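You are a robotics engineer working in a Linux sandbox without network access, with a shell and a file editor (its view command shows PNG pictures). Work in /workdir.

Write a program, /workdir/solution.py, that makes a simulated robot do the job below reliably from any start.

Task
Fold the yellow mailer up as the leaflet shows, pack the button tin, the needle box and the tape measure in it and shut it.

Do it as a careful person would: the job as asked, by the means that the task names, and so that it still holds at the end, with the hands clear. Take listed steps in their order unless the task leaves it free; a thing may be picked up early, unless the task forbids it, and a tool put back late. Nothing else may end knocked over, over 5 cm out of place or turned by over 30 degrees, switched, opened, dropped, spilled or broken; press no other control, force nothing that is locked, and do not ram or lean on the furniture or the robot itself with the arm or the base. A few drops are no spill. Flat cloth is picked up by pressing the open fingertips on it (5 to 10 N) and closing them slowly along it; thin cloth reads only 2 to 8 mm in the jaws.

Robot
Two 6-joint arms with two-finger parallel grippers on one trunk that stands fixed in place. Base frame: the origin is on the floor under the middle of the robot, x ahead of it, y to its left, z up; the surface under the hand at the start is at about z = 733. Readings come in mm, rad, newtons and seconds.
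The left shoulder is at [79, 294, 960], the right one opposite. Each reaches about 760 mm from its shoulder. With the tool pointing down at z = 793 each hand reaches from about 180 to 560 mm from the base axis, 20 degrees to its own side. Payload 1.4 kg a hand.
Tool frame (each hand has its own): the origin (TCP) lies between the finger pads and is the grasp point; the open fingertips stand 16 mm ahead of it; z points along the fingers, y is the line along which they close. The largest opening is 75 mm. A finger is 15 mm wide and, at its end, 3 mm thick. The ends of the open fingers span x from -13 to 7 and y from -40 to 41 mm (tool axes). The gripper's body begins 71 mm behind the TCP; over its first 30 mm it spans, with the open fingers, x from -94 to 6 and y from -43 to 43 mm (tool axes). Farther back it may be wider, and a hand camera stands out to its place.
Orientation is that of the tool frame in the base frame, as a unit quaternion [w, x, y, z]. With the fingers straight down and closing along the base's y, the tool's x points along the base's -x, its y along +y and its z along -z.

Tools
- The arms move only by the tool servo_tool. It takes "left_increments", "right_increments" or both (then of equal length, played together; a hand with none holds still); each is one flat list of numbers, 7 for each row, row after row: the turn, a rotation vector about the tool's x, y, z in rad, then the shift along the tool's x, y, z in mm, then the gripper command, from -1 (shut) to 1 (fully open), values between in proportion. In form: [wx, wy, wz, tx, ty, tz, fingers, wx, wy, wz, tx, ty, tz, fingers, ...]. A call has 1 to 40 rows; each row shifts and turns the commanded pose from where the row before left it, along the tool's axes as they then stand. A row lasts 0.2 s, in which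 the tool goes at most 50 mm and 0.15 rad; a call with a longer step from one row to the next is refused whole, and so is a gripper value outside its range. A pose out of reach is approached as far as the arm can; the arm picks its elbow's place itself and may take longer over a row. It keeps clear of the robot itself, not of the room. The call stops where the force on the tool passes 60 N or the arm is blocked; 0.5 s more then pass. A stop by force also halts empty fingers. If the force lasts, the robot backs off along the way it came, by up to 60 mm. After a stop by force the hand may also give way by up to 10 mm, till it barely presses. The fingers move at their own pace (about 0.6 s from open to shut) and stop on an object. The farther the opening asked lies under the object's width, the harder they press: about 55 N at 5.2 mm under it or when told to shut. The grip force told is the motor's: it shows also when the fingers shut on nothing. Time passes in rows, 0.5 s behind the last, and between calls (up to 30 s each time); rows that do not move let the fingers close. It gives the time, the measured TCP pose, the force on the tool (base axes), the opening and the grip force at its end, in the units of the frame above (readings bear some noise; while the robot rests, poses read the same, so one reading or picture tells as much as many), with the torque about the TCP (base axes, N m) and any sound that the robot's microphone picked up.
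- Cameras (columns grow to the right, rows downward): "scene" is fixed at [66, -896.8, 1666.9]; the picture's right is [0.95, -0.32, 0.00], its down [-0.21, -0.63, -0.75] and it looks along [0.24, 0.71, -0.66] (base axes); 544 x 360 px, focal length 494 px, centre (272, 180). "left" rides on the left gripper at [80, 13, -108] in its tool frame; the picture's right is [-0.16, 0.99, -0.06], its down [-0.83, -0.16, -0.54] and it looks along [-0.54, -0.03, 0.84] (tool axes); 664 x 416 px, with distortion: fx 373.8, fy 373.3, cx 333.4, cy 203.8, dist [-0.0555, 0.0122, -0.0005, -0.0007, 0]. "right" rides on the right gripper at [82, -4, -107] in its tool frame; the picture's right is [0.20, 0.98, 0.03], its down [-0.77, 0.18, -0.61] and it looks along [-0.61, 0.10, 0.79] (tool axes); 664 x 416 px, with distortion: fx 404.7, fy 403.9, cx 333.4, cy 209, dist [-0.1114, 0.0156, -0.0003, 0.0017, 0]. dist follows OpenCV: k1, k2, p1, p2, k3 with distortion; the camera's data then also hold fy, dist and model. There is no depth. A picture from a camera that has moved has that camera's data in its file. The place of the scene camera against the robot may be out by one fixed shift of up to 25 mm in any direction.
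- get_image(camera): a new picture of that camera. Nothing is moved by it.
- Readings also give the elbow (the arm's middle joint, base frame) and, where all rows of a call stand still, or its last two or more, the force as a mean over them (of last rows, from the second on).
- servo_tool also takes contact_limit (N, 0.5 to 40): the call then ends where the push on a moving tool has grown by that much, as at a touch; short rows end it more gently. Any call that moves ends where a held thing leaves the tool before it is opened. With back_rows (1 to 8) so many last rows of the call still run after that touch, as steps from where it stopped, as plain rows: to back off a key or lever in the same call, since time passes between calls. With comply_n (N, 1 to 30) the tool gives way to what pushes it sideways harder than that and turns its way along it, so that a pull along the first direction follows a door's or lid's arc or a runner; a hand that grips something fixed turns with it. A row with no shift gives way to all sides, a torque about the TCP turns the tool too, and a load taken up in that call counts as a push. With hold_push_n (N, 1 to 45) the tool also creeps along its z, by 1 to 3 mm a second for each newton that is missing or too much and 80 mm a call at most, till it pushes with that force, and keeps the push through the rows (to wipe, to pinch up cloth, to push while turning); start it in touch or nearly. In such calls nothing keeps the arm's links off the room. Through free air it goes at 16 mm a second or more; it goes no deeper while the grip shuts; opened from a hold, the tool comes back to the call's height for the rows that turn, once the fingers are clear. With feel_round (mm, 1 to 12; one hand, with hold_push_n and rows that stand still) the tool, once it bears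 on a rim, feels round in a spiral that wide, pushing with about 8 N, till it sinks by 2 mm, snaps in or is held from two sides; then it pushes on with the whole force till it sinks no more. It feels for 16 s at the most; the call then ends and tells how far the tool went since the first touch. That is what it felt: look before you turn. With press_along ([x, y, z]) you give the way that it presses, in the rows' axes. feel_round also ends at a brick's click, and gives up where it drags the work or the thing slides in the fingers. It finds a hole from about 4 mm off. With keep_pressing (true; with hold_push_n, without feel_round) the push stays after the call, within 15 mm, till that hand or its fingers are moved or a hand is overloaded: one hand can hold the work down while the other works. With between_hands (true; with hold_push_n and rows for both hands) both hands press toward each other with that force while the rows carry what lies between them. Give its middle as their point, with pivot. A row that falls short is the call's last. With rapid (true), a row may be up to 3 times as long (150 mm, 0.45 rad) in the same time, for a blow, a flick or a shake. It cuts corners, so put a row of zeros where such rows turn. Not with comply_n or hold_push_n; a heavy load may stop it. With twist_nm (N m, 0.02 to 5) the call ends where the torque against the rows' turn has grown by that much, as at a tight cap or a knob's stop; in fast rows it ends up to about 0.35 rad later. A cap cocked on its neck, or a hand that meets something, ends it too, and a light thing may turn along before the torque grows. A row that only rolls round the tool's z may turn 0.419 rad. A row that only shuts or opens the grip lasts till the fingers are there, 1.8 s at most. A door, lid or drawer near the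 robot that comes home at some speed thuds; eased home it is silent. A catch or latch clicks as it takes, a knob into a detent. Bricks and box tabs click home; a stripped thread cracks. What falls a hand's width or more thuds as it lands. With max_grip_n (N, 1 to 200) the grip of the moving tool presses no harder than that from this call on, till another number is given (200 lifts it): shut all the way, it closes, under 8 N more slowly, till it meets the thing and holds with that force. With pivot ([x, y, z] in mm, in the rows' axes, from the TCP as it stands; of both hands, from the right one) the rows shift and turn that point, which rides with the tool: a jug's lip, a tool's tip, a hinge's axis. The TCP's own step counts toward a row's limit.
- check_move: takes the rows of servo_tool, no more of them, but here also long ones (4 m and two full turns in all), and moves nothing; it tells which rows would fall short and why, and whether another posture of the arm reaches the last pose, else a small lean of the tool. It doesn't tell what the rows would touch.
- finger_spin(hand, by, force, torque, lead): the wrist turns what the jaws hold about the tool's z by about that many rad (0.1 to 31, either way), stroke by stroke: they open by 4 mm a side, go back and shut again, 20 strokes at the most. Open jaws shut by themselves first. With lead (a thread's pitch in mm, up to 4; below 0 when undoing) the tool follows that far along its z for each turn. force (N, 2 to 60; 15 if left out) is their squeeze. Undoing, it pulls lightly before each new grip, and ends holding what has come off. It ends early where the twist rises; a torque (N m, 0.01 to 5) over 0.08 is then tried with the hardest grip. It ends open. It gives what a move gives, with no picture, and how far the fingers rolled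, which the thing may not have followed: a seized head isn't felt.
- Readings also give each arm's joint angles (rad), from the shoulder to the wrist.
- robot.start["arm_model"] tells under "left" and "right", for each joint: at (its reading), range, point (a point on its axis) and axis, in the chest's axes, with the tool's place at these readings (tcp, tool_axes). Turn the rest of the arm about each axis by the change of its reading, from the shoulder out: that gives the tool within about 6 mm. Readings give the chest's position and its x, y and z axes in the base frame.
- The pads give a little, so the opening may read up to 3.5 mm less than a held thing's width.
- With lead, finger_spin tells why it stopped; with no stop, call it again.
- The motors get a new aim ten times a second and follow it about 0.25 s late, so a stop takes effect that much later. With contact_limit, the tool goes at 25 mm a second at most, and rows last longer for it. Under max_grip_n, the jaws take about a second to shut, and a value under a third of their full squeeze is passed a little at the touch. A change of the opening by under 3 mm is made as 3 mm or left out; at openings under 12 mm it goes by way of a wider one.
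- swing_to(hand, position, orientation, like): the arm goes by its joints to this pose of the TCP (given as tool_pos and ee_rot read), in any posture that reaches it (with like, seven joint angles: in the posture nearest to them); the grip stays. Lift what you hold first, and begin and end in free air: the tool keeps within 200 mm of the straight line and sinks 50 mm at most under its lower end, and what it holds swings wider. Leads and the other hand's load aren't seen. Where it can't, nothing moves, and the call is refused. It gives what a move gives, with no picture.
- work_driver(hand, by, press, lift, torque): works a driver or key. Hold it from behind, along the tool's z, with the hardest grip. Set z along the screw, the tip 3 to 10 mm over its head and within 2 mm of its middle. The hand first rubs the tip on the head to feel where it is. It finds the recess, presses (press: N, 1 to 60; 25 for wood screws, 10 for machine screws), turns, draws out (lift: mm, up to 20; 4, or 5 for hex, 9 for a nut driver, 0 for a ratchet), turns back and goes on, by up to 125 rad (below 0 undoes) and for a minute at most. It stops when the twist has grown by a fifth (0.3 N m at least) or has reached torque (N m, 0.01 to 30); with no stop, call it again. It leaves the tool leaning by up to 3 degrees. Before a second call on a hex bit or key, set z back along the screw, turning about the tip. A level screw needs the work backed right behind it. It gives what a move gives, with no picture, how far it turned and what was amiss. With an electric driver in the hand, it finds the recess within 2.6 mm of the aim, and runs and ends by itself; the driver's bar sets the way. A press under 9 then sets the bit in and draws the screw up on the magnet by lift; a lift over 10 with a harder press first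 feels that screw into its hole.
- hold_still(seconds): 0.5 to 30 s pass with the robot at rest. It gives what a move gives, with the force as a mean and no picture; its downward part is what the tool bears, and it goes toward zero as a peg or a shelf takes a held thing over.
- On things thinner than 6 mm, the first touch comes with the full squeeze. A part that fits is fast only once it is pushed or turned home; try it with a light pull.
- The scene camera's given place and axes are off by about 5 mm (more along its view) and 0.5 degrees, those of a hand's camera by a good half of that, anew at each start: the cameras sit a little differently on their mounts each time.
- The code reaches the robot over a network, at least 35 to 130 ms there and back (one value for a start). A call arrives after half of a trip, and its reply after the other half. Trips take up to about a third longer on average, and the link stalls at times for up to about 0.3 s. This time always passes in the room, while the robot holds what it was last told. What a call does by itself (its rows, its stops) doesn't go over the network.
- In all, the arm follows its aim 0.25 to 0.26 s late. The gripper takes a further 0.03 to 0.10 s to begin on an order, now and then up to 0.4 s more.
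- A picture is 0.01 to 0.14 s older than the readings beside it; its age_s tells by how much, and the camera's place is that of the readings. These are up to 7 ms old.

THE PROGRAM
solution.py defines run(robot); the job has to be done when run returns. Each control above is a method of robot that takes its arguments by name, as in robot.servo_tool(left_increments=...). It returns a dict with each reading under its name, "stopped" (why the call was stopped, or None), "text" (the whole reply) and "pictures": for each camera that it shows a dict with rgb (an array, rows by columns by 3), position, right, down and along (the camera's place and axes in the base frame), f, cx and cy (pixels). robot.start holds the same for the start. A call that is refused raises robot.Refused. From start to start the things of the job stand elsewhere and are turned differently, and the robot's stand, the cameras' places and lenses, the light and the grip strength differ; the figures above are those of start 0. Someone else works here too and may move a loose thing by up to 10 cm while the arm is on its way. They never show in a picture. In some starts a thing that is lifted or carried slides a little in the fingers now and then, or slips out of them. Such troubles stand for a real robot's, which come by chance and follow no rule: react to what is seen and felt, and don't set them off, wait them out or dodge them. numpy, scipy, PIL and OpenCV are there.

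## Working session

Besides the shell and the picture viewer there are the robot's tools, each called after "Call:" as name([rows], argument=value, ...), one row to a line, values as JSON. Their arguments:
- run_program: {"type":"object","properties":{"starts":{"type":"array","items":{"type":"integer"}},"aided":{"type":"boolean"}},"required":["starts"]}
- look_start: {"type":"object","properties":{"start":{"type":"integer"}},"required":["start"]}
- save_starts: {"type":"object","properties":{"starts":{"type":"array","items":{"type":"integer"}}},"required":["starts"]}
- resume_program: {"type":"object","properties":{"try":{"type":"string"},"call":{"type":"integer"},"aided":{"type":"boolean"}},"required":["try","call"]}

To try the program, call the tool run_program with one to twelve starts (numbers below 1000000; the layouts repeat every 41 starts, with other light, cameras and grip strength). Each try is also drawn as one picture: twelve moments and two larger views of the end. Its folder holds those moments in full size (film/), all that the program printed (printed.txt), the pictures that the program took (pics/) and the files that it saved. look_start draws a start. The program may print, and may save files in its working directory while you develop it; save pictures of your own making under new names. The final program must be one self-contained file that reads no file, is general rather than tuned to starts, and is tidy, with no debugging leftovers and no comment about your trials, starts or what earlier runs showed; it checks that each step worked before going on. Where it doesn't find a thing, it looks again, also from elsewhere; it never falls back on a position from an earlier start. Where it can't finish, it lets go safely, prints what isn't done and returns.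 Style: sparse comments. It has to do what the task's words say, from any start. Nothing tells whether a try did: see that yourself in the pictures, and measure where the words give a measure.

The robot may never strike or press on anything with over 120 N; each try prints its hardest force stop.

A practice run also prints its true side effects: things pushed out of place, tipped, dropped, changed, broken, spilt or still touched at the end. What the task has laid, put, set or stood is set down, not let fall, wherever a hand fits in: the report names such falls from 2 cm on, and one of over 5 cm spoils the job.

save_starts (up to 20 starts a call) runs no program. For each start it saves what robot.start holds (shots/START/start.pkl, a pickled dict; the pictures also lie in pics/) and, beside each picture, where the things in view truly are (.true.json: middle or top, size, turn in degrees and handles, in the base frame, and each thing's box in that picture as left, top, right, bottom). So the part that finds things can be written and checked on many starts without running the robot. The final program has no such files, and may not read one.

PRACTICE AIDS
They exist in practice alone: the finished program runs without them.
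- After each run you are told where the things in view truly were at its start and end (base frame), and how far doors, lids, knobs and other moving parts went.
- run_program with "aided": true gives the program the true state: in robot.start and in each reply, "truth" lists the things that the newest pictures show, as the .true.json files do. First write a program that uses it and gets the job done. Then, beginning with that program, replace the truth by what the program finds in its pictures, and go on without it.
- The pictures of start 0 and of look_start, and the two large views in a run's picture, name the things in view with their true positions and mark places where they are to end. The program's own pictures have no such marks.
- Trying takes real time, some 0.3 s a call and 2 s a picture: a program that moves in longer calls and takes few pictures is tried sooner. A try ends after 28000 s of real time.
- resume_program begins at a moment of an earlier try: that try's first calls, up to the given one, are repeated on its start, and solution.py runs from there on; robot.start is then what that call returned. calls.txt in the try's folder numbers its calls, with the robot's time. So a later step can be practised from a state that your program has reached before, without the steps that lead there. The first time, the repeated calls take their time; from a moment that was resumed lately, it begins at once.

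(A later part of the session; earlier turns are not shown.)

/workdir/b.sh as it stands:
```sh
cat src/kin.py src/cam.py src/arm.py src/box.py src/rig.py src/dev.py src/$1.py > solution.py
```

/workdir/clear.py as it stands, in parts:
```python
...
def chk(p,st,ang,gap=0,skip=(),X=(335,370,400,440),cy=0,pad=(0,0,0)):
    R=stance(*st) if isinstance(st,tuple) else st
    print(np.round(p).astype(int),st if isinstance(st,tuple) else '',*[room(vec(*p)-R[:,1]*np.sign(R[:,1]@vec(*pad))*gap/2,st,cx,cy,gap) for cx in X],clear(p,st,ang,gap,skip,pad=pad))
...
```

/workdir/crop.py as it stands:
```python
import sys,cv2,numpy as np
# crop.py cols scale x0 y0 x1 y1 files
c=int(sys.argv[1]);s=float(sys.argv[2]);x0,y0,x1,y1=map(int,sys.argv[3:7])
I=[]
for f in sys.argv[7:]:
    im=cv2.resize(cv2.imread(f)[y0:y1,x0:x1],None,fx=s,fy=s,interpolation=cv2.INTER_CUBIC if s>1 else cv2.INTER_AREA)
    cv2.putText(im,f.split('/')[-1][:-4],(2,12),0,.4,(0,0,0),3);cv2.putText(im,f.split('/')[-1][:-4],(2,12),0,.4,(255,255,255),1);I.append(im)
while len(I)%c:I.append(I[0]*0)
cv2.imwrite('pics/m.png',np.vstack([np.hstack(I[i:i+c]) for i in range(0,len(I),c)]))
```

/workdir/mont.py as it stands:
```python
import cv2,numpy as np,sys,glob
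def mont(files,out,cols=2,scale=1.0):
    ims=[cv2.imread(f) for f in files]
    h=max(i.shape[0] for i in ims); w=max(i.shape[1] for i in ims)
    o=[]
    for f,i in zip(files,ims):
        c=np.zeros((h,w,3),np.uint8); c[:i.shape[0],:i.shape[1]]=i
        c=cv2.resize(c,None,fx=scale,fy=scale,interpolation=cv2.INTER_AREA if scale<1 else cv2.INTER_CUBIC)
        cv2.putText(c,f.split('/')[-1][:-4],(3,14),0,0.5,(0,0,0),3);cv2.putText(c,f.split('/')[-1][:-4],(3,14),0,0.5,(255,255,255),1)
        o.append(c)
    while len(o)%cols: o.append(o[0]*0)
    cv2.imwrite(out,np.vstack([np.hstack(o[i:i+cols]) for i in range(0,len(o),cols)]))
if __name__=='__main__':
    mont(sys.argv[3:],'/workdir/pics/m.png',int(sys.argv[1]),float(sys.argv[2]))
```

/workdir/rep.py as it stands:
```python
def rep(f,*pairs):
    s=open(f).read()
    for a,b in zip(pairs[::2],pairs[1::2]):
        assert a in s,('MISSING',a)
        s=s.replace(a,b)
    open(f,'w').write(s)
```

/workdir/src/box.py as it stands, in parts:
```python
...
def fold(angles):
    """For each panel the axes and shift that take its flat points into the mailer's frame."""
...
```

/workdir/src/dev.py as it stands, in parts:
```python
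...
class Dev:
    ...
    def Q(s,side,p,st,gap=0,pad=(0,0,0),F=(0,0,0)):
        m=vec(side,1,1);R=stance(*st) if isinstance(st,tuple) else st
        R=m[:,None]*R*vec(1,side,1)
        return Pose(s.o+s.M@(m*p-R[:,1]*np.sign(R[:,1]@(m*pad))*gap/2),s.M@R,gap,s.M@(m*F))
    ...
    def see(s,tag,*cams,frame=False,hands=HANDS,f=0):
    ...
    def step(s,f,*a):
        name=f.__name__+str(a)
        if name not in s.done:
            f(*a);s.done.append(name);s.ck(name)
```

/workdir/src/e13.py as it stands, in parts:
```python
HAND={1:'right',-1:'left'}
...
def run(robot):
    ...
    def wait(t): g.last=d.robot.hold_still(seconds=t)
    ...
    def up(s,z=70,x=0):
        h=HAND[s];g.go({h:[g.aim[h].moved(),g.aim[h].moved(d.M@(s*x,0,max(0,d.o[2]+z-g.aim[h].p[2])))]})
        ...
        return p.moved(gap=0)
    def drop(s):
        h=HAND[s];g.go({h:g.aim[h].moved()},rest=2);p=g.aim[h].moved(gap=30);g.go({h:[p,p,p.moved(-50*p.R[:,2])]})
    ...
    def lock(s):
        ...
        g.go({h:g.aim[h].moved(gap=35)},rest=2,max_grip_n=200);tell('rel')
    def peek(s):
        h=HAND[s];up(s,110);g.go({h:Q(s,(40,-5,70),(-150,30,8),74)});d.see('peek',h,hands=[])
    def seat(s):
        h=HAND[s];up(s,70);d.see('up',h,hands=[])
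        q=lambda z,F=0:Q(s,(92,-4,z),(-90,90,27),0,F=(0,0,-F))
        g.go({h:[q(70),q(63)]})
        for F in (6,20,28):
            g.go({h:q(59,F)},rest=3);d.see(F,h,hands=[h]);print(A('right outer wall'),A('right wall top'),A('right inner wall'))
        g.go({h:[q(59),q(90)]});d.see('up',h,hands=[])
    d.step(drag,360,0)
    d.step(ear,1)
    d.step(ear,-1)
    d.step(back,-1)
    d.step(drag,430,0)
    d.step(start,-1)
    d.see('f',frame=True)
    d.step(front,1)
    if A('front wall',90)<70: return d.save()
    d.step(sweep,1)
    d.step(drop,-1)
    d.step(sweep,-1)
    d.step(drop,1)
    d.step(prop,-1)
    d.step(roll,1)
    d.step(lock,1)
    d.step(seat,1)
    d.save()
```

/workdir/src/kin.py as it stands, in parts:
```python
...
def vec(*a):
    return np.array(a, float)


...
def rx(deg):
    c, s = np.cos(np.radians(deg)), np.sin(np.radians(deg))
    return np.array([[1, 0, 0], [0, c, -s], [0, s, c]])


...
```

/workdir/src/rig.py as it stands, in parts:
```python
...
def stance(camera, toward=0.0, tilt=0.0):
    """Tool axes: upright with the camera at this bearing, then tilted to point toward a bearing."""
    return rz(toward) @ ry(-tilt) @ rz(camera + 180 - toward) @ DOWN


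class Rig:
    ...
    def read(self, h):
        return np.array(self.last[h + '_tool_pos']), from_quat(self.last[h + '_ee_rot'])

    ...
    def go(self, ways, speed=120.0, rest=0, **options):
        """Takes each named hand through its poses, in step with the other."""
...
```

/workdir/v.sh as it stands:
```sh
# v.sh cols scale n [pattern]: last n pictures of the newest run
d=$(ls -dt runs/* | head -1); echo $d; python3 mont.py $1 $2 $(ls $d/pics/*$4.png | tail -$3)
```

Call:
resume_program(try="047_start37", call=199, aided=true)

```text
start 37: the program ran to its end; ended at 346 s after 31 calls; force stops 0; side effects: mk box left back ear is still touched; picture: runs/050_start37/film.png
truly, at the start (base frame, mm): yellow mailer middle [350.0, -85.0, 741.0], turned -92.0 degrees; button tin middle [355.0, 258.0, 751.0], turned 73.0 degrees; yellow mailer inside top [354.0, -86.0, 742.0], turned -92.0 degrees; needle box middle [380.0, -393.0, 750.0], turned -5.0 degrees; tape measure middle [513.0, 229.0, 748.0], turned -30.0 degrees; yellow mailer left front ear middle [268.0, 38.0, 741.0], turned to -0.0 degrees (shut 90.0, open 0.0); yellow mailer left wall top middle [355.0, 71.0, 741.0], turned to 0.0 degrees (shut 90.0, open 0.0); yellow mailer left outer wall middle [354.0, 41.0, 741.0], turned to -0.0 degrees (shut 90.0, open 0.0); yellow mailer left inner wall middle [356.0, 102.0, 741.0], turned to 0.0 degrees (shut 90.0, open 0.0); yellow mailer right front ear middle [261.0, -203.0, 741.0], turned to -0.0 degrees (shut 90.0, open 0.0); yellow mailer right outer wall middle [346.0, -211.0, 741.0], turned to -0.0 degrees (shut 90.0, open 0.0); yellow mailer front wall middle [264.0, -83.0, 741.0], turned to 0.0 degrees (shut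 90.0, open 0.0); yellow mailer right wall top middle [345.0, -242.0, 741.0], turned to 0.0 degrees (shut 90.0, open 0.0); yellow mailer right inner wall middle [344.0, -272.0, 741.0], turned to 0.0 degrees (shut 90.0, open 0.0); yellow mailer left back ear middle [439.0, 33.0, 741.0], turned to 0.0 degrees (shut 90.0, open 0.0); yellow mailer right back ear middle [431.0, -209.0, 741.0], turned to 0.0 degrees (shut 90.0, open 0.0)
truly, at the end (base frame, mm): yellow mailer middle [435.0, 5.0, 741.0], turned -86.0 degrees; button tin middle [355.0, 258.0, 751.0], turned 73.0 degrees; yellow mailer inside top [439.0, 6.0, 742.0], turned -86.0 degrees; needle box middle [380.0, -393.0, 750.0], turned -5.0 degrees; tape measure middle [513.0, 229.0, 748.0], turned -30.0 degrees; yellow mailer left back ear middle [460.0, 103.0, 766.0], turned to 88.2 degrees (shut 90.0, open 0.0); yellow mailer left outer wall middle [425.0, 131.0, 741.0], turned to 0.8 degrees (shut 90.0, open 0.0); yellow mailer right wall top middle [442.0, -89.0, 796.0], turned to 81.2 degrees (shut 90.0, open 0.0); yellow mailer left front ear middle [394.0, 97.0, 768.0], turned to 91.6 degrees (shut 90.0, open 0.0); yellow mailer left wall top middle [423.0, 162.0, 742.0], turned to 0.3 degrees (shut 90.0, open 0.0); yellow mailer right lid wing middle [500.0, -97.0, 855.0], turned to 0.0 degrees (shut 90.0, open 0.0); yellow mailer right inner wall middle [442.0, -86.0, 770.0], turned to 98.0 degrees (shut 90.0, open 0.0); yellow mailer right outer wall middle [443.0, -93.0, 769.0], turned to 89.6 degrees (shut 90.0, open 0.0); yellow mailer left lid wing middle [484.0, 117.0, 855.0], turned to 0.0 degrees (shut 90.0, open 0.0); yellow mailer left inner wall middle [421.0, 192.0, 742.0], turned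 to -0.0 degrees (shut 90.0, open 0.0); yellow mailer back wall middle [493.0, 10.0, 768.0], turned to 91.4 degrees (shut 90.0, open 0.0)
truly, parts that move: yellow mailer left front ear turns from 90 (shut) to 0 (open) degrees: -0 at the start, -0 to 91.7 on the way, 91.6 at the end; yellow mailer left wall top turns from 90 (shut) to 0 (open) degrees: 0 at the start, 0 to 0.3 on the way, 0.3 at the end; yellow mailer left outer wall turns from 90 (shut) to 0 (open) degrees: -0 at the start, -0 to 4.8 on the way, 0.8 at the end; yellow mailer left inner wall turns from 90 (shut) to 0 (open) degrees: 0 at the start, 0 to 0 on the way, -0 at the end; yellow mailer right front ear turns from 90 (shut) to 0 (open) degrees: -0 at the start, -0 to 97.3 on the way, 89.5 at the end; yellow mailer right outer wall turns from 90 (shut) to 0 (open) degrees: -0 at the start, -0 to 90.5 on the way, 89.6 at the end; yellow mailer front wall turns from 90 (shut) to 0 (open) degrees: 0 at the start, 0 to 87.9 on the way, 87.9 at the end; yellow mailer right wall top turns from 90 (shut) to 0 (open) degrees: 0 at the start, 0 to 98.1 on the way, 81.2 at the end
f | Rin=60 | box (-1,1,2) -86 0 | l e(2,-2,-2) F(1,-3,15) g2 r e(-8,-2,-1) F(-2,1,-2) g34
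hard | f=84 Rin=110 Rout=90 Rtop=70 | box (-2,1,2) -86 0 | r e(-1,-1,-1) F(-2,2,0) g8
    56.0 8.5 90.0 70.0 110.2
14 | Rin=109 | box (-2,1,2) -86 0 | r e(0,-2,-1) F(0,2,-1) g14
    0.0 14.4 89.8 69.6 108.8
up | f=83 | box (-2,1,2) -86 0 | r e(-2,-2,0) F(-2,4,-2) g15
    0.3 14.6 89.9 69.5 108.9
soft | Rin=110 | box (-1,1,2) -86 0 | r e(-2,-2,0) F(-1,0,0) g9
    10.4 9.2 90.0 70.0 110.1
-8 |  | box (-1,1,2) -86 0 | r e(-3,-1,0) F(-4,0,4) g9
    10.0 9.2 89.9 70.8 109.3
-16 | Rin=103 Rtop=77 | box (-1,1,2) -86 0 | r e(-3,-1,0) F(-5,1,11) g9
    10.1 9.2 89.7 77.4 102.9
['heard: click, click']
-24 | f=88 Rin=100 Rtop=81 | box (-1,1,2) -86 0 | r e(-2,-4,-7) F(-4,3,15) g9
    10.3 9.2 89.7 80.7 99.7
rel | Rin=99 | box (-1,1,2) -86 0 | r e(7,0,0) F(1,0,2) g35
    0.1 34.9 89.6 80.6 98.6
CK lock(1,) 218
up |  | box (-1,1,2) -86 0 |
6 |  | box (-1,1,2) -86 0 | r e(1,-2,3) F(1,0,8) g0
89.6 80.6 98.5
20 |  | box (-1,1,2) -86 0 | r e(2,-3,2) F(1,-1,22) g0
89.6 80.6 98.5
28 |  | box (-1,1,2) -86 0 | r e(3,-3,-2) F(0,-1,28) g0
89.6 81.0 98.2
up |  | box (-1,1,2) -86 0 |
CK seat(1,) 230
```

```bash
cd /workdir && python3 - <<'E'
from rep import rep
rep('src/e13.py',"    def peek(s):","""    def wall(s):
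        h=HAND[s];up(s,90);q=lambda z,gap,F=0:Q(s,(95,-(z-25)*.45,z),(-90,90,26),gap,F=(0,0,-F))
        g.go({h:[q(80,36),q(25,36)]});g.go({h:q(25,0)},rest=3);g.go({h:q(25,0,16)});d.see('wall',h,hands=[h])
    def peek(s):""","(92,-4,z)","(89.5,-4,z)","    d.step(seat,1)\n","""    d.step(seat,1)
    d.step(seat,1,2)
    d.step(wall,1)
    d.step(drop,-1,2)
    d.step(park,-1)
    d.see('f','left',frame=True)
    d.step(roll,-1)
    d.step(lock,-1)
    d.step(seat,-1)
""","def seat(s):","def seat(s,n=0):","def drop(s):","def drop(s,n=0):")
E
sh b.sh e13 && python3 dry.py 37 | tr '\n' ' ' | sed 's/ 0[.0]*//g' | tail -c 350
```

```text
> ; <sweep(-1,)> ; <drop(1,)> ; <prop(-1,)> ; <roll(1,)> ;         13.999999999999998     13.999999999999998                     35.0 <lock(1,)> ; <seat(1,)> ; <seat(1, 2)> ; <wall(1,)> ; <drop(-1, 2)> ; <park(-1,)> ; <roll(-1,)> ;    2    2 13.999999999999998    2 13.999999999999998    2    2    2    2    2 35.0 <lock(-1,)> ; <seat(-1,)> ; end ;  
```

Call:
resume_program(try="050_start37", call=230, aided=true)

```text
start 37: the program ran to its end; ended at 421 s after 74 calls; force stops 0; side effects: mk box right side is still touched; mk box right inner is still touched; picture: runs/051_start37/film.png
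truly, at the start (base frame, mm): yellow mailer middle [350.0, -85.0, 741.0], turned -92.0 degrees; button tin middle [355.0, 258.0, 751.0], turned 73.0 degrees; yellow mailer inside top [354.0, -86.0, 742.0], turned -92.0 degrees; needle box middle [380.0, -393.0, 750.0], turned -5.0 degrees; tape measure middle [513.0, 229.0, 748.0], turned -30.0 degrees; yellow mailer left front ear middle [268.0, 38.0, 741.0], turned to -0.0 degrees (shut 90.0, open 0.0); yellow mailer left wall top middle [355.0, 71.0, 741.0], turned to 0.0 degrees (shut 90.0, open 0.0); yellow mailer left outer wall middle [354.0, 41.0, 741.0], turned to -0.0 degrees (shut 90.0, open 0.0); yellow mailer left inner wall middle [356.0, 102.0, 741.0], turned to 0.0 degrees (shut 90.0, open 0.0); yellow mailer right front ear middle [261.0, -203.0, 741.0], turned to -0.0 degrees (shut 90.0, open 0.0); yellow mailer right outer wall middle [346.0, -211.0, 741.0], turned to -0.0 degrees (shut 90.0, open 0.0); yellow mailer front wall middle [264.0, -83.0, 741.0], turned to 0.0 degrees (shut 90.0, open 0.0); yellow mailer right wall top middle [345.0, -242.0, 741.0], turned to 0.0 degrees (shut 90.0, open 0.0); yellow mailer right inner wall middle [344.0, -272.0, 741.0], turned to 0.0 degrees (shut 90.0, open 0.0); yellow mailer left back ear middle [439.0, 33.0, 741.0], turned to 0.0 degrees (shut 90.0, open 0.0); yellow mailer right back ear middle [431.0, -209.0, 741.0], turned to 0.0 degrees (shut 90.0, open 0.0)
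truly, at the end (base frame, mm): yellow mailer middle [435.0, 5.0, 741.0], turned -86.0 degrees; button tin middle [355.0, 258.0, 751.0], turned 73.0 degrees; yellow mailer inside top [439.0, 5.0, 742.0], turned -86.0 degrees; tape measure middle [513.0, 229.0, 748.0], turned -30.0 degrees; yellow mailer right outer wall middle [442.0, -93.0, 769.0], turned to 89.7 degrees (shut 90.0, open 0.0); yellow mailer right inner wall middle [442.0, -87.0, 768.0], turned to 87.4 degrees (shut 90.0, open 0.0); yellow mailer right wall top middle [442.0, -90.0, 796.0], turned to 93.1 degrees (shut 90.0, open 0.0); yellow mailer right front ear middle [409.0, -92.0, 767.0], turned to 89.5 degrees (shut 90.0, open 0.0); yellow mailer left wall top middle [428.0, 100.0, 796.0], turned to 93.6 degrees (shut 90.0, open 0.0); yellow mailer left lid wing middle [486.0, 116.0, 855.0], turned to 0.0 degrees (shut 90.0, open 0.0); yellow mailer left inner wall middle [428.0, 96.0, 768.0], turned to 85.7 degrees (shut 90.0, open 0.0); yellow mailer left outer wall middle [427.0, 103.0, 769.0], turned to 89.5 degrees (shut 90.0, open 0.0); yellow mailer right lid wing middle [503.0, -97.0, 855.0], turned to 0.0 degrees (shut 90.0, open 0.0); yellow mailer front wall middle [376.0, 0.0, 768.0], turned to 89.2 degrees (shut 90.0, open 0.0); yellow mailer lid middle [494.0, 9.0, 853.0], turned to -0.9 degrees (shut 90.0, open 0.0); yellow mailer back wall middle [494.0, 9.0, 768.0], turned to 90.0 degrees (shut 90.0, open 0.0)
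truly, parts that move: yellow mailer left front ear turns from 90 (shut) to 0 (open) degrees: -0 at the start, -0 to 91.6 on the way, 89.5 at the end; yellow mailer left wall top turns from 90 (shut) to 0 (open) degrees: 0 at the start, 0 to 98.4 on the way, 93.6 at the end; yellow mailer left outer wall turns from 90 (shut) to 0 (open) degrees: -0 at the start, -0 to 90.5 on the way, 89.5 at the end; yellow mailer left inner wall turns from 90 (shut) to 0 (open) degrees: 0 at the start, 0 to 106.9 on the way, 85.7 at the end; yellow mailer right front ear turns from 90 (shut) to 0 (open) degrees: -0 at the start, -0 to 89.8 on the way, 89.5 at the end; yellow mailer right outer wall turns from 90 (shut) to 0 (open) degrees: -0 at the start, -0 to 90.4 on the way, 89.7 at the end; yellow mailer front wall turns from 90 (shut) to 0 (open) degrees: 0 at the start, 0 to 89.2 on the way, 89.2 at the end; yellow mailer right wall top turns from 90 (shut) to 0 (open) degrees: 0 at the start, 0 to 97.3 on the way, 93.1 at the end
f |  | box (-1,1,2) -86 0 | l e(1,-1,-2) F(0,-4,17) g2 r e(1,0,2) F(0,0,-1) g0
up |  | box (0,0,2) -86 0 |
6 |  | box (0,0,2) -86 0 | r e(2,-1,3) F(-1,0,9) g0
89.6 81.2 98.0
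20 | Rin=90 Rtop=90 | box (0,0,2) -86 0 | r e(3,-1,2) F(0,-1,22) g0
89.6 90.0 90.5
28 | Rin=87 Rtop=94 | box (0,0,2) -86 0 | r e(3,-3,-3) F(-2,0,26) g0
89.6 93.6 86.9
up |  | box (0,0,2) -86 0 |
CK seat(1, 2) 243
wall | Rin=88 | box (0,0,2) -86 0 | r e(-2,2,1) F(-2,2,18) g9
CK wall(1,) 249
CK drop(-1, 2) 252
CK park(-1,) 255
f | b=90 | box (0,0,2) -86 0 | l e(0,0,1) F(0,-1,0) g74 r e(-2,2,1) F(-1,0,16) g9
tip |  | box (0,1,11) -86 5 | l e(0,0,1) F(0,-1,0) g74 r e(-1,2,1) F(0,0,9) g9
in |  | box (1,0,11) -86 5 | l e(-1,-2,-1) F(-2,0,2) g0 r e(-1,1,1) F(-1,3,7) g9
a | LbE=90 Lin=6 Lout=90 Ltop=8 | box (1,1,2) -86 0 | l e(-1,0,-1) F(-3,-2,1) g60
b | Lin=11 Ltop=78 | box (1,1,2) -86 0 | l e(-2,0,-2) F(0,0,4) g48 r e(-2,0,1) F(0,-2,16) g9
c | LfE=90 Lin=49 Lout=89 Ltop=98 | box (1,1,2) -86 0 | l e(-8,2,1) F(2,2,4) g36 r e(-2,0,1) F(0,-1,17) g9
d | Lin=62 | box (1,1,2) -86 0 | l e(-3,-2,-3) F(1,0,1) g34 r e(-2,0,1) F(1,-2,17) g9
CK roll(-1,) 274
hard | Lin=107 Ltop=73 | box (0,1,3) -86 0 | l e(-1,-2,-2) F(2,1,0) g9
    55.8 8.6 89.8 73.4 106.8
14 | Lin=101 Ltop=78 | box (0,1,2) -86 0 | l e(-1,-2,-1) F(0,0,-2) g14
    0.0 13.7 89.6 78.2 100.9
up |  | box (0,0,2) -86 0 | l e(1,-1,0) F(2,2,-1) g14
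    0.3 13.7 89.6 78.8 100.3
soft | Ltop=80 | box (0,0,3) -86 0 | l e(2,-1,0) F(2,0,0) g9
    30.4 8.8 89.6 79.9 100.5
['heard: click, click']
-8 |  | box (0,0,2) -86 0 | l e(1,-1,-2) F(5,3,4) g9
    30.1 8.8 89.6 80.3 100.2
-16 |  | box (0,0,2) -86 0 | l e(3,-2,-2) F(5,2,11) g9
    29.8 8.8 89.6 80.3 100.1
-24 |  | box (0,0,2) -86 0 | l e(3,-3,-3) F(5,4,17) g9
    30.1 8.8 89.7 80.3 100.1
rel | Lin=99 | box (0,0,2) -86 0 | l e(-2,-2,-1) F(-1,0,0) g35
    0.1 34.7 89.6 80.5 98.7
CK lock(-1,) 292
up |  | box (0,0,2) -86 0 |
6 |  | box (0,0,2) -86 0 | l e(-1,-1,2) F(-1,0,8) g0
89.6 93.1 87.4
20 | Lin=86 Ltop=95 | box (0,0,2) -86 0 | l e(1,-1,0) F(0,0,20) g0
89.6 93.1 87.4
28 |  | box (0,0,2) -86 0 | l e(0,-4,-5) F(0,2,26) g0
89.6 93.1 87.4
up |  | box (0,0,2) -86 0 |
CK seat(-1,) 304
```

```bash
cd /workdir
cat reach.py; cat > t20.py <<'E'
exec(open('clear.py').read())
B={'front':88,'back':88}
for h in('left','right'): B.update({h+' outer':90,h+' top':90,h+' inner':90,h+' back ear':90,h+' front ear':90})
def on(panel,ang,p):
    R,t=fold(ang)[panel];return R@vec(*p)+t,R
X=(380,410,440)
for tilt in (40,50,60):
  print('wing tilt',tilt)
  for w in (0,40,90,120,150):
    a=dict(B,**{'right wing':w});p,R=on('right wing',a,(87+28,114+80,0))
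    chk(p,(-w,180-w,tilt),a,3,skip=('right wing',),X=X)
print('tuck')
for cam in (0,):
 for th,t in((0,0),(-5,30),(-10,60),(-15,100)):
  a=dict(B,**{'right wing':87,'left wing':87,'lid':th,'tuck':t});p,R=on('tuck',a,(20,228.7+25,0))
  for tl in (0,25): chk(p,rx(th+t)@stance(cam,180,tl),a,3,skip=('tuck',),X=X)
E
python3 t20.py
```

```text
exec(open('src/kin.py').read()+open('src/arm.py').read()+open('src/rig.py').read())
solve=solve_arm
exec(open('dry.py').read().split("S['solve_arm']\n")[1].split('class Fake')[0])
def room(p,st,cx,cy=0,gap=0):
    M=rz(-90);R=M@(stance(*st) if isinstance(st,tuple) else st);t=vec(cx,cy,735)+M@vec(*p)-R@TIP
    q,r=solve_arm('right',t,R);c=cloud('right',t,R,gap)
    b=np.hypot(np.maximum(c[:,0]-135,0),np.maximum(abs(c[:,2]-835)-50,0)).min()
    m=np.minimum(q-LOW,HIGH-q);j=str(m.argmin()) if m.min()<=r+1e-9 else 's'
    return '%4d%s%s'%(np.degrees(r),':'+j,'B' if b<15 else ' ')
def show(p,st,X=(330,370,410,450),**k): print(p,st if isinstance(st,tuple) else '',*[room(p,st,cx,**k) for cx in X])
wing tilt 40
[115  64 136] (0, 180, 40)   42:3    38:3    33:3  {'right wing/fin': -1}
[108  46 137] (-40, 140, 40)   54:2    61:2    68:4  {'right wing/fin': 0}
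[ 87  36 137] (-90, 90, 40)   57:2    63:2    67:4  {'right wing/fin': 0}
[ 73  39 137] (-120, 60, 40)   44:3    45:3    44:3  {'tuck/fin': 4, 'right wing/fin': 0}
[ 63  50 137] (-150, 30, 40)    6:3     3:3    -3:3  {'lid/fin': 3, 'tuck/fin': -10, 'tuck/body': -2, 'right wing/fin': 0}
wing tilt 50
[115  64 136] (0, 180, 50)   39:4    39:4    37:3  {'right wing/fin': 0}
[108  46 137] (-40, 140, 50)   43:2    50:2    57:2  {'right wing/fin': 0}
[ 87  36 137] (-90, 90, 50)   47:2    52:2    58:2  {'right wing/fin': 0}
[ 73  39 137] (-120, 60, 50)   39:4    40:4    41:4  {'right wing/fin': 0}
[ 63  50 137] (-150, 30, 50)   -1:3    -4:3   -16:3  {'lid/fin': 6, 'tuck/fin': -3, 'tuck/body': 0, 'right wing/fin': 0}
wing tilt 60
[115  64 136] (0, 180, 60)   28:4    28:4    28:4  {'right wing/fin': 0}
[108  46 137] (-40, 140, 60)   33:2    40:2    47:2  {'right wing/fin': 0}
[ 87  36 137] (-90, 90, 60)   37:2    42:2    48:2  {'right wing/fin': 0}
[ 73  39 137] (-120, 60, 60)   29:4    30:4    31:4  {'right wing/fin': 0}
[ 63  50 137] (-150, 30, 60)  -13:3   -18:3   -23:3  {'lid/fin': 7, 'tuck/fin': 4, 'tuck/body': 4, 'right wing/fin': 0}
tuck
[ 20  66 196]   -13:3   -22:s   -35:s  {'tuck/fin': -1}
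[ 20  66 196]    20:3     9:s    -4:s  {'tuck/fin': -1}
[ 20  65 193]    32:3    25:s    14:s  {'tuck/fin': -1}
[ 20  65 193]    58:3    56:3    51:s  {'tuck/fin': -1}
[ 20  66 185]    50:4    52:4    54:4  {'tuck/fin': -1}
[ 20  66 185]    50:2    53:5    51:5  {'tuck/fin': -1}
[ 20  70 169]    20:3    22:3    24:3  {'tuck/fin': -1}
[ 20  70 169]     4:3     7:3    11:3  {'tuck/fin': -1}
```

```bash
cd /workdir && cat > t20.py <<'E'
exec(open('clear.py').read())
B={'front':88,'back':88}
for h in('left','right'): B.update({h+' outer':90,h+' top':90,h+' inner':90,h+' back ear':90,h+' front ear':90})
def on(panel,ang,p):
    R,t=fold(ang)[panel];return R@vec(*p)+t,R
X=(380,410,440)
if __name__=='__main__':
 print('barb')
 for x,w in((112,60),(87,90),(55,140)):
  a=dict(B,**{'right wing':w});chk((x,63,120),(0,180,55),a,34,skip=('right wing',),X=X,pad=(0,1,0))
 print('tuck')
 for th,t in((0,0),(-5,30),(-10,60),(-10,80),(-15,100)):
  a=dict(B,**{'right wing':92,'left wing':92,'lid':th,'tuck':t});p,R=on('tuck',a,(45,228.7+25,0))
  for tl in (35,45): chk(p,rx(th+t)@stance(0,180,tl),a,3,skip=('tuck',),X=X)
 print('shut')
 for th,t in((0,55),(20,60),(45,70),(60,90),(66,104),(72,100)):
  a=dict(B,**{'right wing':92,'left wing':92,'lid':th,'tuck':t});p,R=on('tuck',a,(10,228.7+33,-1.5))
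  for tl in (0,20): chk(p,rx(th-12)@stance(0,180,tl),a,38,skip=('tuck','lid'),X=X,pad=(0,-1,-1))
 print('stop')
 for th in (0,30):
  a=dict(B,**{'right wing':92,'left wing':92,'lid':th,'tuck':55})
  for st in((0,180,40),(0,190,45),(0,200,45),(20,200,45),(-90,180,0),(-90,-90,10),(-90,180,20),(70,-110,0)): chk((0,67,45),st,a,0,X=X)
E
python3 t20.py
```

```text
barb
[112  63 120] (0, 180, 55)   34:4    34:4    33:4  {}
[ 87  63 120] (0, 180, 55)   35:4    34:4    34:4  {'lid/fin': -2, 'right wing/fin': 0}
[ 55  63 120] (0, 180, 55)   36:4    36:4    35:4  {'lid/fin': -3, 'tuck/fin': -5, 'right wing/fin': -3}
tuck
[ 45  66 196]    31:3    25:3    12:s  {'tuck/fin': -1}
[ 45  66 196]    40:3    35:3    24:s  {'tuck/fin': -1}
[ 45  65 193]    57:5    55:5    53:5  {'tuck/fin': -1}
[ 45  65 193]    55:5    53:5    52:5  {'tuck/fin': -1}
[ 45  66 185]    40:2    46:2    47:5  {'tuck/fin': -1}
[ 45  66 185]    37:2    43:2    45:5  {'tuck/fin': -1}
[ 45  62 178]    26:2    31:3    34:3  {'tuck/fin': -1}
[ 45  62 178]    24:2    27:3    30:3  {'tuck/fin': -1}
[ 45  70 169]    -3:3     1:3     5:3  {'tuck/fin': -1}
[ 45  70 169]    -5:3     0:3     4:3  {'tuck/fin': -1, 'right wing/fin': 4}
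shut
[ 10  39 192]   -29:s   -42:s   -55:s  {}
[ 10  39 192]   -11:3   -17:s   -31:s  {}
[ 10  -6 174]    15:3    10:3     1:3  {}
[ 10  -6 174]    38:3    35:3    31:3  {}
[ 10 -48 129]    53:3    54:3    54:3  {}
[ 10 -48 129]    50:2    54:2    59:2  {}
[ 10 -55  90]    44:4    46:4    48:4  {}
[ 10 -55  90]    35:2    39:2    43:2  {}
[ 10 -51  75]    39:4    41:4    43:4  {}
[ 10 -51  75]    32:2    35:2    39:2  {'lid/fin': 6, 'tuck/fin': 7}
[ 10 -54  63]    33:4B   35:4    38:4  {'front/fin': 5}
[ 10 -54  63]    29:2B   32:2    36:2  {'front/fin': 5}
stop
[ 0 67 45] (0, 180, 40)   53:4    51:s    35:s  {'back/fin': -2, 'lid/fin': -7, 'lid/body': -16, 'lid/wrist': -22, 'lid/cam': -7, 'tuck/fin': -1, 'tuck/body': -16, 'tuck/wrist': -25, 'right wing/body': 5, 'right wing/wrist': 1, 'right wing/cam': -7}
[ 0 67 45] (0, 190, 45)   45:4    37:s    20:s  {'back/fin': 0, 'lid/fin': -13, 'lid/body': -16, 'lid/wrist': -14, 'lid/cam': 2, 'tuck/fin': -2, 'tuck/body': -16, 'tuck/wrist': -13, 'right wing/body': -2, 'right wing/wrist': -10, 'right wing/cam': 2}
[ 0 67 45] (0, 200, 45)   32:s    16:s     0:s  {'back/fin': 2, 'lid/fin': -5, 'lid/body': -14, 'lid/wrist': 0, 'tuck/fin': 5, 'tuck/body': -11, 'tuck/wrist': 3, 'right wing/body': 0, 'right wing/wrist': 5}
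[ 0 67 45] (20, 200, 45)   36:5    24:s     8:s  {'back/fin': 0, 'lid/fin': -14, 'lid/body': -16, 'lid/wrist': -12, 'tuck/fin': -2, 'tuck/body': -16, 'tuck/wrist': -12, 'right wing/body': -7, 'right wing/wrist': -2}
[ 0 67 45] (-90, 180, 0)    3:s   -11:s   -25:s  {'back/fin': -1, 'lid/fin': -4, 'lid/body': -5, 'lid/cam': -4, 'tuck/body': 8, 'tuck/cam': -14}
[ 0 67 45] (-90, -90, 10)  -16:s   -31:s   -46:s  {'back/fin': -1, 'lid/fin': 0, 'lid/cam': -2, 'tuck/cam': -15}
[ 0 67 45] (-90, 180, 20)   30:s    14:s     0:s  {'back/fin': -1, 'lid/fin': -4, 'lid/body': -5, 'lid/cam': -4, 'tuck/body': 0, 'tuck/cam': -11, 'right wing/body': 5}
[ 0 67 45] (70, -110, 0)    0:5    -2:5    -4:5  {'back/fin': -4, 'lid/fin': -13, 'lid/body': -15, 'lid/wrist': -3, 'lid/cam': -4, 'tuck/body': 8, 'tuck/wrist': -33, 'tuck/cam': -4}
[ 0 67 45] (0, 180, 40)   53:4    51:s    35:s  {'back/fin': -2, 'lid/fin': -2, 'lid/body': -6, 'right wing/body': 6}
[ 0 67 45] (0, 190, 45)   45:4    37:s    20:s  {'back/fin': 0, 'lid/fin': 0, 'lid/body': 1}
[ 0 67 45] (0, 200, 45)   32:s    16:s     0:s  {'back/fin': 2, 'lid/fin': 2}
[ 0 67 45] (20, 200, 45)   36:5    24:s     8:s  {'back/fin': 0, 'lid/fin': 0}
[ 0 67 45] (-90, 180, 0)    3:s   -11:s   -25:s  {'back/fin': -1, 'lid/fin': -1, 'tuck/cam': 4}
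[ 0 67 45] (-90, -90, 10)  -16:s   -31:s   -46:s  {'back/fin': -1, 'lid/fin': 0}
[ 0 67 45] (-90, 180, 20)   30:s    14:s     0:s  {'back/fin': -1, 'lid/fin': -1, 'lid/cam': -3, 'tuck/cam': -6}
[ 0 67 45] (70, -110, 0)    0:5    -2:5    -4:5  {'back/fin': -4, 'lid/fin': -13, 'lid/body': -15, 'lid/wrist': 2, 'tuck/body': -6, 'tuck/wrist': -1}
```

```bash
cd /workdir && python3 - <<'E'
from rep import rep
rep('src/e13.py',"    def peek(s):","""    def on(panel,ang,p):
        R,t=fold(dict(ang,back=A('back wall',88)))[panel];return R@vec(*p)+t,R
    def wingp(s,w,gap=0,r=26,F=(0,0,0)):
        p,R=on('right wing',{'right wing':w},(87+r,114+78+max(0,r-26)*.8,0))
        return Q(s,p,rx(A('back wall',88)-90)@stance(-w,180-w,52),gap,F=F)
    def wings():
        drop(1);up(1,120);up(-1,120);d.see('free','left','right','scene',frame=True,hands=[])
        B=lambda *a:{HAND[s]:wingp(s,*a) for s in HAND}
        g.go({HAND[s]:Q(s,(190,0,190),(-30,180,45),40) for s in HAND})
        g.go(B(0,40,70));g.go(B(0,40));g.go(B(0,0),rest=3);d.see('pinch','left','right')
        g.go({HAND[s]:[wingp(s,w) for w in range(10,101,15)] for s in HAND});wait(5);d.see('100','left','right','scene')
    def barb(s):
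        h,o=HAND[s],HAND[-s]
        g.go({h:wingp(s,75),o:wingp(-s,90)});g.go({h:[wingp(s,75,30),wingp(s,70,30,75)]});d.see('rel',h,'scene')
        def q(x,gap,F=0,z=62):
            p,R=on('lid',{},(x,114+z,-5));return Q(s,p,rx(A('back wall',88)-90)@stance(0,180,55),gap,(0,1,0),(-F,0,0))
        g.go({h:[q(150,40,0,110),q(118,38)]})
        g.go({h:[q(104,37,1),q(92,36,4)],o:[wingp(-s,90,F=(-1,0,0)),wingp(-s,90,F=(-4,0,0))]},40);d.see('90',h,'scene')
        g.go({h:q(62,34,6),o:wingp(-s,90,F=(-6,0,0))},40);d.see('in',h,'scene')
        g.go({h:q(52,26,4),o:wingp(-s,90,F=(-4,0,0))},40);wait(5);d.see('sq',h,'scene')
        g.go({h:[q(70,45,1),q(120,50),q(150,40,0,110)],o:wingp(-s,90)},70);d.see('rel',h,'scene')
        if s>0: w=A(h+' lid wing',88);g.go({h:[wingp(s,w,40,80),wingp(s,w,40)]});g.go({h:wingp(s,w,0)},rest=3)
    def peek(s):""","    d.step(seat,-1)\n","""    d.step(seat,-1)
    d.step(wings)
    d.step(barb,1)
    d.step(barb,-1)
""","    d.see('f','left',frame=True)\n","","    d.see('f',frame=True)\n","")
E
cat > dr.sh <<'E'
python3 dry.py ${1:-37} 2>&1 | tr '\n' ' ' | sed 's/ 0[.0]* / /g' | tail -c ${2:-400}; echo
E
sh b.sh e13 && sh dr.sh
```

```text
3.999999999999998 0     0.0 0     0.0 0     0.0 0     0.0 0     35.0 0 <lock(1,)> ; 0 0 0 0 <seat(1,)> ; 0 0 0 0 <seat(1, 2)> ; <wall(1,)> ; <drop(-1, 2)> ; <park(-1,)> ; <roll(-1,)> ;     0.2 0 0     0.2 13.999999999999998 0     0.2 13.999999999999998 0     0.2 0 0     0.2 0 0     0.2 0 0     0.2 0 0     0.2 35.0 0 <lock(-1,)> ; 0 0 0 0 <seat(-1,)> ; <wings()> ; <barb(1,)> ; <barb(-1,)> ; end ;  
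```

Call:
resume_program(try="051_start37", call=304, aided=true)

```text
start 37: the program crashed; ended at 441 s after 14 calls; force stops 0; side effects: mk box right dust is still touched; mk box left dust is still touched; picture: runs/052_start37/film.png
truly, at the start (base frame, mm): yellow mailer middle [350.0, -85.0, 741.0], turned -92.0 degrees; button tin middle [355.0, 258.0, 751.0], turned 73.0 degrees; yellow mailer inside top [354.0, -86.0, 742.0], turned -92.0 degrees; needle box middle [380.0, -393.0, 750.0], turned -5.0 degrees; tape measure middle [513.0, 229.0, 748.0], turned -30.0 degrees; yellow mailer left front ear middle [268.0, 38.0, 741.0], turned to -0.0 degrees (shut 90.0, open 0.0); yellow mailer left wall top middle [355.0, 71.0, 741.0], turned to 0.0 degrees (shut 90.0, open 0.0); yellow mailer left outer wall middle [354.0, 41.0, 741.0], turned to -0.0 degrees (shut 90.0, open 0.0); yellow mailer left inner wall middle [356.0, 102.0, 741.0], turned to 0.0 degrees (shut 90.0, open 0.0); yellow mailer right front ear middle [261.0, -203.0, 741.0], turned to -0.0 degrees (shut 90.0, open 0.0); yellow mailer right outer wall middle [346.0, -211.0, 741.0], turned to -0.0 degrees (shut 90.0, open 0.0); yellow mailer front wall middle [264.0, -83.0, 741.0], turned to 0.0 degrees (shut 90.0, open 0.0); yellow mailer right wall top middle [345.0, -242.0, 741.0], turned to 0.0 degrees (shut 90.0, open 0.0); yellow mailer right inner wall middle [344.0, -272.0, 741.0], turned to 0.0 degrees (shut 90.0, open 0.0); yellow mailer left back ear middle [439.0, 33.0, 741.0], turned to 0.0 degrees (shut 90.0, open 0.0); yellow mailer right back ear middle [431.0, -209.0, 741.0], turned to 0.0 degrees (shut 90.0, open 0.0)
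truly, at the end (base frame, mm): yellow mailer middle [437.0, 5.0, 741.0], turned -86.0 degrees; button tin middle [355.0, 258.0, 751.0], turned 73.0 degrees; yellow mailer inside top [441.0, 5.0, 743.0], turned -86.0 degrees; needle box middle [380.0, -393.0, 750.0], turned -5.0 degrees; tape measure middle [513.0, 229.0, 748.0], turned -30.0 degrees; yellow mailer right lid wing middle [482.0, -77.0, 855.0], turned to 93.6 degrees (shut 90.0, open 0.0); yellow mailer left lid wing middle [471.0, 94.0, 855.0], turned to 94.1 degrees (shut 90.0, open 0.0); yellow mailer right wall top middle [444.0, -90.0, 796.0], turned to 91.8 degrees (shut 90.0, open 0.0); yellow mailer left wall top middle [431.0, 100.0, 796.0], turned to 93.6 degrees (shut 90.0, open 0.0); yellow mailer lid middle [497.0, 10.0, 854.0], turned to -0.8 degrees (shut 90.0, open 0.0); yellow mailer tuck flap middle [498.0, 10.0, 935.0], turned to -0.2 degrees (shut 90.0, open 0.0); yellow mailer right inner wall middle [443.0, -86.0, 769.0], turned to 87.5 degrees (shut 90.0, open 0.0); yellow mailer right outer wall middle [444.0, -93.0, 769.0], turned to 89.5 degrees (shut 90.0, open 0.0); yellow mailer left outer wall middle [430.0, 104.0, 769.0], turned to 89.5 degrees (shut 90.0, open 0.0); yellow mailer right front ear middle [410.0, -92.0, 768.0], turned to 89.5 degrees (shut 90.0, open 0.0); yellow mailer back wall middle [496.0, 9.0, 769.0], turned to 90.2 degrees (shut 90.0, open 0.0)
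truly, parts that move: yellow mailer left front ear turns from 90 (shut) to 0 (open) degrees: -0 at the start, -0 to 91.6 on the way, 89.5 at the end; yellow mailer left wall top turns from 90 (shut) to 0 (open) degrees: 0 at the start, 0 to 98.4 on the way, 93.6 at the end; yellow mailer left outer wall turns from 90 (shut) to 0 (open) degrees: -0 at the start, -0 to 90.5 on the way, 89.5 at the end; yellow mailer left inner wall turns from 90 (shut) to 0 (open) degrees: 0 at the start, 0 to 106.9 on the way, 85.7 at the end; yellow mailer right front ear turns from 90 (shut) to 0 (open) degrees: -0 at the start, -0 to 89.5 on the way, 89.5 at the end; yellow mailer right outer wall turns from 90 (shut) to 0 (open) degrees: -0 at the start, -0 to 90.4 on the way, 89.5 at the end; yellow mailer front wall turns from 90 (shut) to 0 (open) degrees: 0 at the start, 0 to 89.3 on the way, 89.3 at the end; yellow mailer right wall top turns from 90 (shut) to 0 (open) degrees: 0 at the start, 0 to 93.6 on the way, 91.8 at the end
free | Ltop=94 Rtop=92 | box (0,0,2) -86 0 |
pinch | LlidW=1 | box (0,-2,2) -87 0 | l e(-1,-1,-2) F(0,0,2) g2 r e(0,-3,-4) F(0,0,1) g2
['stops so far: 1', 'stopped in row 20 (left hand): the arm was blocked (arm near the other arm); the commanded pose is now the measured one']
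Traceback (most recent call last):
  File "solution.py", line 553, in run
    d.step(wings)
    ~~~~~~^^^^^^^
  File "solution.py", line 384, in step
    f(*a);s.done.append(name);s.ck(name)
    ~^^^^
  File "solution.py", line 509, in wings
    g.go({HAND[s]:[wingp(s,w) for w in range(10,101,15)] for s in HAND});wait(5);d.see('100','left','right','scene')
    ~~~~^^^^^^^^^^^^^^^^^^^^^^^^^^^^^^^^^^^^^^^^^^^^^^^^^^^^^^^^^^^^^^^^
  File "solution.py", line 301, in go
    self.play({h: p[1:] + p[-1:] * rest for h, p in paths.items()}, **options)
    ~~~~~~~~~^^^^^^^^^^^^^^^^^^^^^^^^^^^^^^^^^^^^^^^^^^^^^^^^^^^^^^^^^^^^^^^^^
  File "solution.py", line 288, in play
    raise Trouble(str(notes))
<run_path>.Trouble: ['stops so far: 1', 'stopped in row 20 (left hand): the arm was blocked (arm near the other arm); the commanded pose is now the measured one']
```

```bash
cd /workdir && sh v.sh 4 0.75 12 scene
```

```text
runs/052_start37
```

View /workdir/pics/m.png

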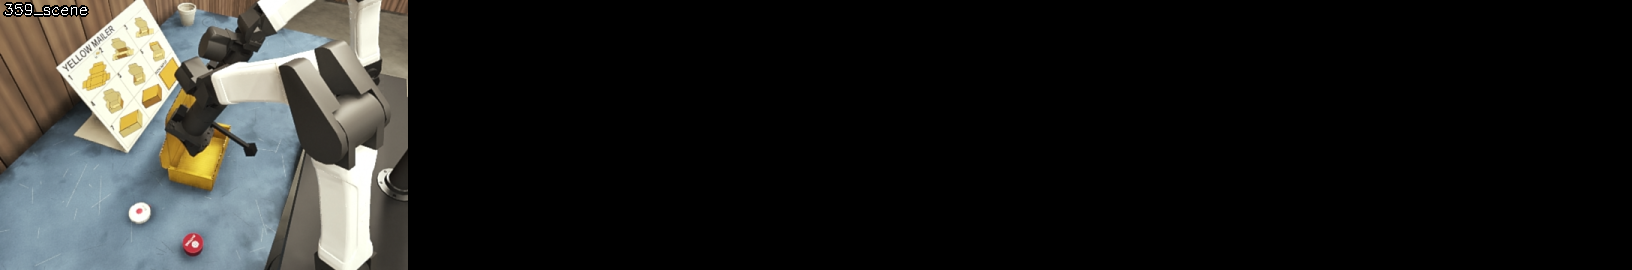

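```bash
cd /workdir && python3 - <<'E'
from rep import rep
rep('src/e13.py',"""        g.go({HAND[s]:[wingp(s,w) for w in range(10,101,15)] for s in HAND});wait(5);d.see('100','left','right','scene')
""","""        g.go({HAND[s]:[wingp(s,w) for w in range(10,56,15)] for s in HAND})
        g.go({'left':[wingp(-1,w) for w in (70,85,100,112)]});wait(4);d.see('112','left','scene')
        g.go({'left':[wingp(-1,w) for w in (100,85,70,55)]})
        g.go({'right':[wingp(1,w) for w in (70,85,100,112)]});wait(4);d.see('112','right','scene')
        g.go({'right':[wingp(1,w) for w in (100,85,75)]})
""")
E
sh b.sh e13 && sh dr.sh 37 100
```

```text
 0     0.2 35.0 0 <lock(-1,)> ; 0 0 0 0 <seat(-1,)> ; <wings()> ; <barb(1,)> ; <barb(-1,)> ; end ;  
```

Call:
resume_program(try="051_start37", call=304, aided=true)

```text
start 37: the program ran to its end; ended at 510 s after 65 calls; force stops 0; side effects: none; picture: runs/053_start37/film.png
truly, at the start (base frame, mm): yellow mailer middle [350.0, -85.0, 741.0], turned -92.0 degrees; button tin middle [355.0, 258.0, 751.0], turned 73.0 degrees; yellow mailer inside top [354.0, -86.0, 742.0], turned -92.0 degrees; needle box middle [380.0, -393.0, 750.0], turned -5.0 degrees; tape measure middle [513.0, 229.0, 748.0], turned -30.0 degrees; yellow mailer left front ear middle [268.0, 38.0, 741.0], turned to -0.0 degrees (shut 90.0, open 0.0); yellow mailer left wall top middle [355.0, 71.0, 741.0], turned to 0.0 degrees (shut 90.0, open 0.0); yellow mailer left outer wall middle [354.0, 41.0, 741.0], turned to -0.0 degrees (shut 90.0, open 0.0); yellow mailer left inner wall middle [356.0, 102.0, 741.0], turned to 0.0 degrees (shut 90.0, open 0.0); yellow mailer right front ear middle [261.0, -203.0, 741.0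], turned to -0.0 degrees (shut 90.0, open 0.0); yellow mailer right outer wall middle [346.0, -211.0, 741.0], turned to -0.0 degrees (shut 90.0, open 0.0); yellow mailer front wall middle [264.0, -83.0, 741.0], turned to 0.0 degrees (shut 90.0, open 0.0); yellow mailer right wall top middle [345.0, -242.0, 741.0], turned to 0.0 degrees (shut 90.0, open 0.0); yellow mailer right inner wall middle [344.0, -272.0, 741.0], turned to 0.0 degrees (shut 90.0, open 0.0); yellow mailer left back ear middle [439.0, 33.0, 741.0], turned to 0.0 degrees (shut 90.0, open 0.0); yellow mailer right back ear middle [431.0, -209.0, 741.0], turned to 0.0 degrees (shut 90.0, open 0.0)
truly, at the end (base frame, mm): yellow mailer middle [479.0, -60.0, 741.0], turned -49.0 degrees; button tin middle [355.0, 258.0, 751.0], turned 73.0 degrees; needle box middle [380.0, -393.0, 750.0], turned -5.0 degrees; tape measure middle [513.0, 229.0, 748.0], turned -30.0 degrees; yellow mailer lid middle [523.0, -22.0, 853.0], turned to 0.9 degrees (shut 90.0, open 0.0); yellow mailer tuck flap middle [522.0, -23.0, 934.0], turned to -0.2 degrees (shut 90.0, open 0.0); yellow mailer front wall middle [434.0, -99.0, 768.0], turned to 89.5 degrees (shut 90.0, open 0.0); yellow mailer right lid wing middle [572.0, -107.0, 854.0], turned to 62.9 degrees (shut 90.0, open 0.0); yellow mailer left lid wing middle [446.0, 40.0, 854.0], turned to 60.5 degrees (shut 90.0, open 0.0); yellow mailer right wall top middle [542.0, -132.0, 796.0], turned to 91.7 degrees (shut 90.0, open 0.0); yellow mailer left wall top middle [417.0, 12.0, 796.0], turned to 93.6 degrees (shut 90.0, open 0.0); yellow mailer back wall middle [524.0, -21.0, 768.0], turned to 90.2 degrees (shut 90.0, open 0.0); yellow mailer right inner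 wall middle [539.0, -129.0, 769.0], turned to 87.6 degrees (shut 90.0, open 0.0); yellow mailer left inner wall middle [419.0, 9.0, 768.0], turned to 85.7 degrees (shut 90.0, open 0.0); yellow mailer right outer wall middle [544.0, -134.0, 769.0], turned to 89.5 degrees (shut 90.0, open 0.0); yellow mailer left outer wall middle [415.0, 14.0, 769.0], turned to 89.5 degrees (shut 90.0, open 0.0)
truly, parts that move: yellow mailer left front ear turns from 90 (shut) to 0 (open) degrees: -0 at the start, -0 to 89.5 on the way, 89.5 at the end; yellow mailer left wall top turns from 90 (shut) to 0 (open) degrees: 0 at the start, 0 to 93.6 on the way, 93.6 at the end; yellow mailer left outer wall turns from 90 (shut) to 0 (open) degrees: -0 at the start, -0 to 89.5 on the way, 89.5 at the end; yellow mailer left inner wall turns from 90 (shut) to 0 (open) degrees: 0 at the start, 0 to 85.7 on the way, 85.7 at the end; yellow mailer right front ear turns from 90 (shut) to 0 (open) degrees: -0 at the start, -0 to 89.5 on the way, 89.5 at the end; yellow mailer right outer wall turns from 90 (shut) to 0 (open) degrees: -0 at the start, -0 to 89.7 on the way, 89.5 at the end; yellow mailer front wall turns from 90 (shut) to 0 (open) degrees: 0 at the start, 0 to 89.5 on the way, 89.5 at the end; yellow mailer right wall top turns from 90 (shut) to 0 (open) degrees: 0 at the start, 0 to 93.1 on the way, 91.7 at the end
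free | Ltop=94 Rtop=92 | box (0,0,2) -86 0 |
pinch |  | box (0,-2,2) -86 0 | l e(-1,-2,-3) F(0,-2,0) g2 r e(0,-4,-5) F(1,1,1) g2
112 | LlidW=113 RlidW=52 | box (-2,0,3) -88 0 | l e(2,-1,-1) F(-1,0,0) g2 r e(0,-5,-4) F(-1,0,0) g2
112 | LlidW=56 RlidW=110 | box (-1,0,3) -87 0 | l e(-2,-1,-1) F(1,0,0) g2 r e(-2,-4,-3) F(0,-3,-1) g2
CK wings() 329
rel | LlidW=78 RlidW=63 | box (10,22,2) -74 0 | l e(1,0,-1) F(-2,-1,0) g2 r e(-1,-3,-2) F(-2,4,-1) g30
90 | LlidW=62 | box (46,44,11) -61 3 | l e(21,-3,2) F(0,-1,0) g2 r e(-16,-6,6) F(1,2,0) g36
in |  | box (64,42,20) -62 6 | l e(34,-3,6) F(0,-1,0) g2 r e(-25,-8,10) F(2,5,0) g33
sq |  | box (55,41,15) -61 4 | l e(26,-3,3) F(0,0,-1) g2 r e(-18,-3,9) F(1,0,1) g26
rel |  | box (21,51,2) -58 0 | l e(2,0,-1) F(1,0,0) g2 r e(-1,0,1) F(0,0,0) g39
CK barb(1,) 350
rel | LlidW=51 | box (15,46,2) -60 0 | l e(-2,-1,0) F(2,2,0) g30 r e(-1,-1,-1) F(0,-1,0) g0
90 | LlidW=60 | box (27,43,2) -56 0 | l e(12,-2,5) F(0,-6,0) g37 r e(-24,0,5) F(-2,1,0) g0
in |  | box (63,39,2) -49 0 | l e(21,-5,12) F(1,-2,0) g34 r e(-39,-1,9) F(0,-1,-1) g0
sq |  | box (68,39,2) -49 0 | l e(14,-2,10) F(0,-1,0) g26 r e(-30,0,7) F(-1,0,0) g0
rel |  | box (68,39,2) -49 0 | l e(-1,0,2) F(0,-1,-1) g40 r e(-3,-2,-2) F(0,-1,0) g0
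CK barb(-1,) 369
```

```bash
cd /workdir && d=$(ls -dt runs/* | head -1); python3 crop.py 5 1.4 130 40 370 290 $(ls $d/pics/*scene.png | tail -10)
```

```text
(no output)
```

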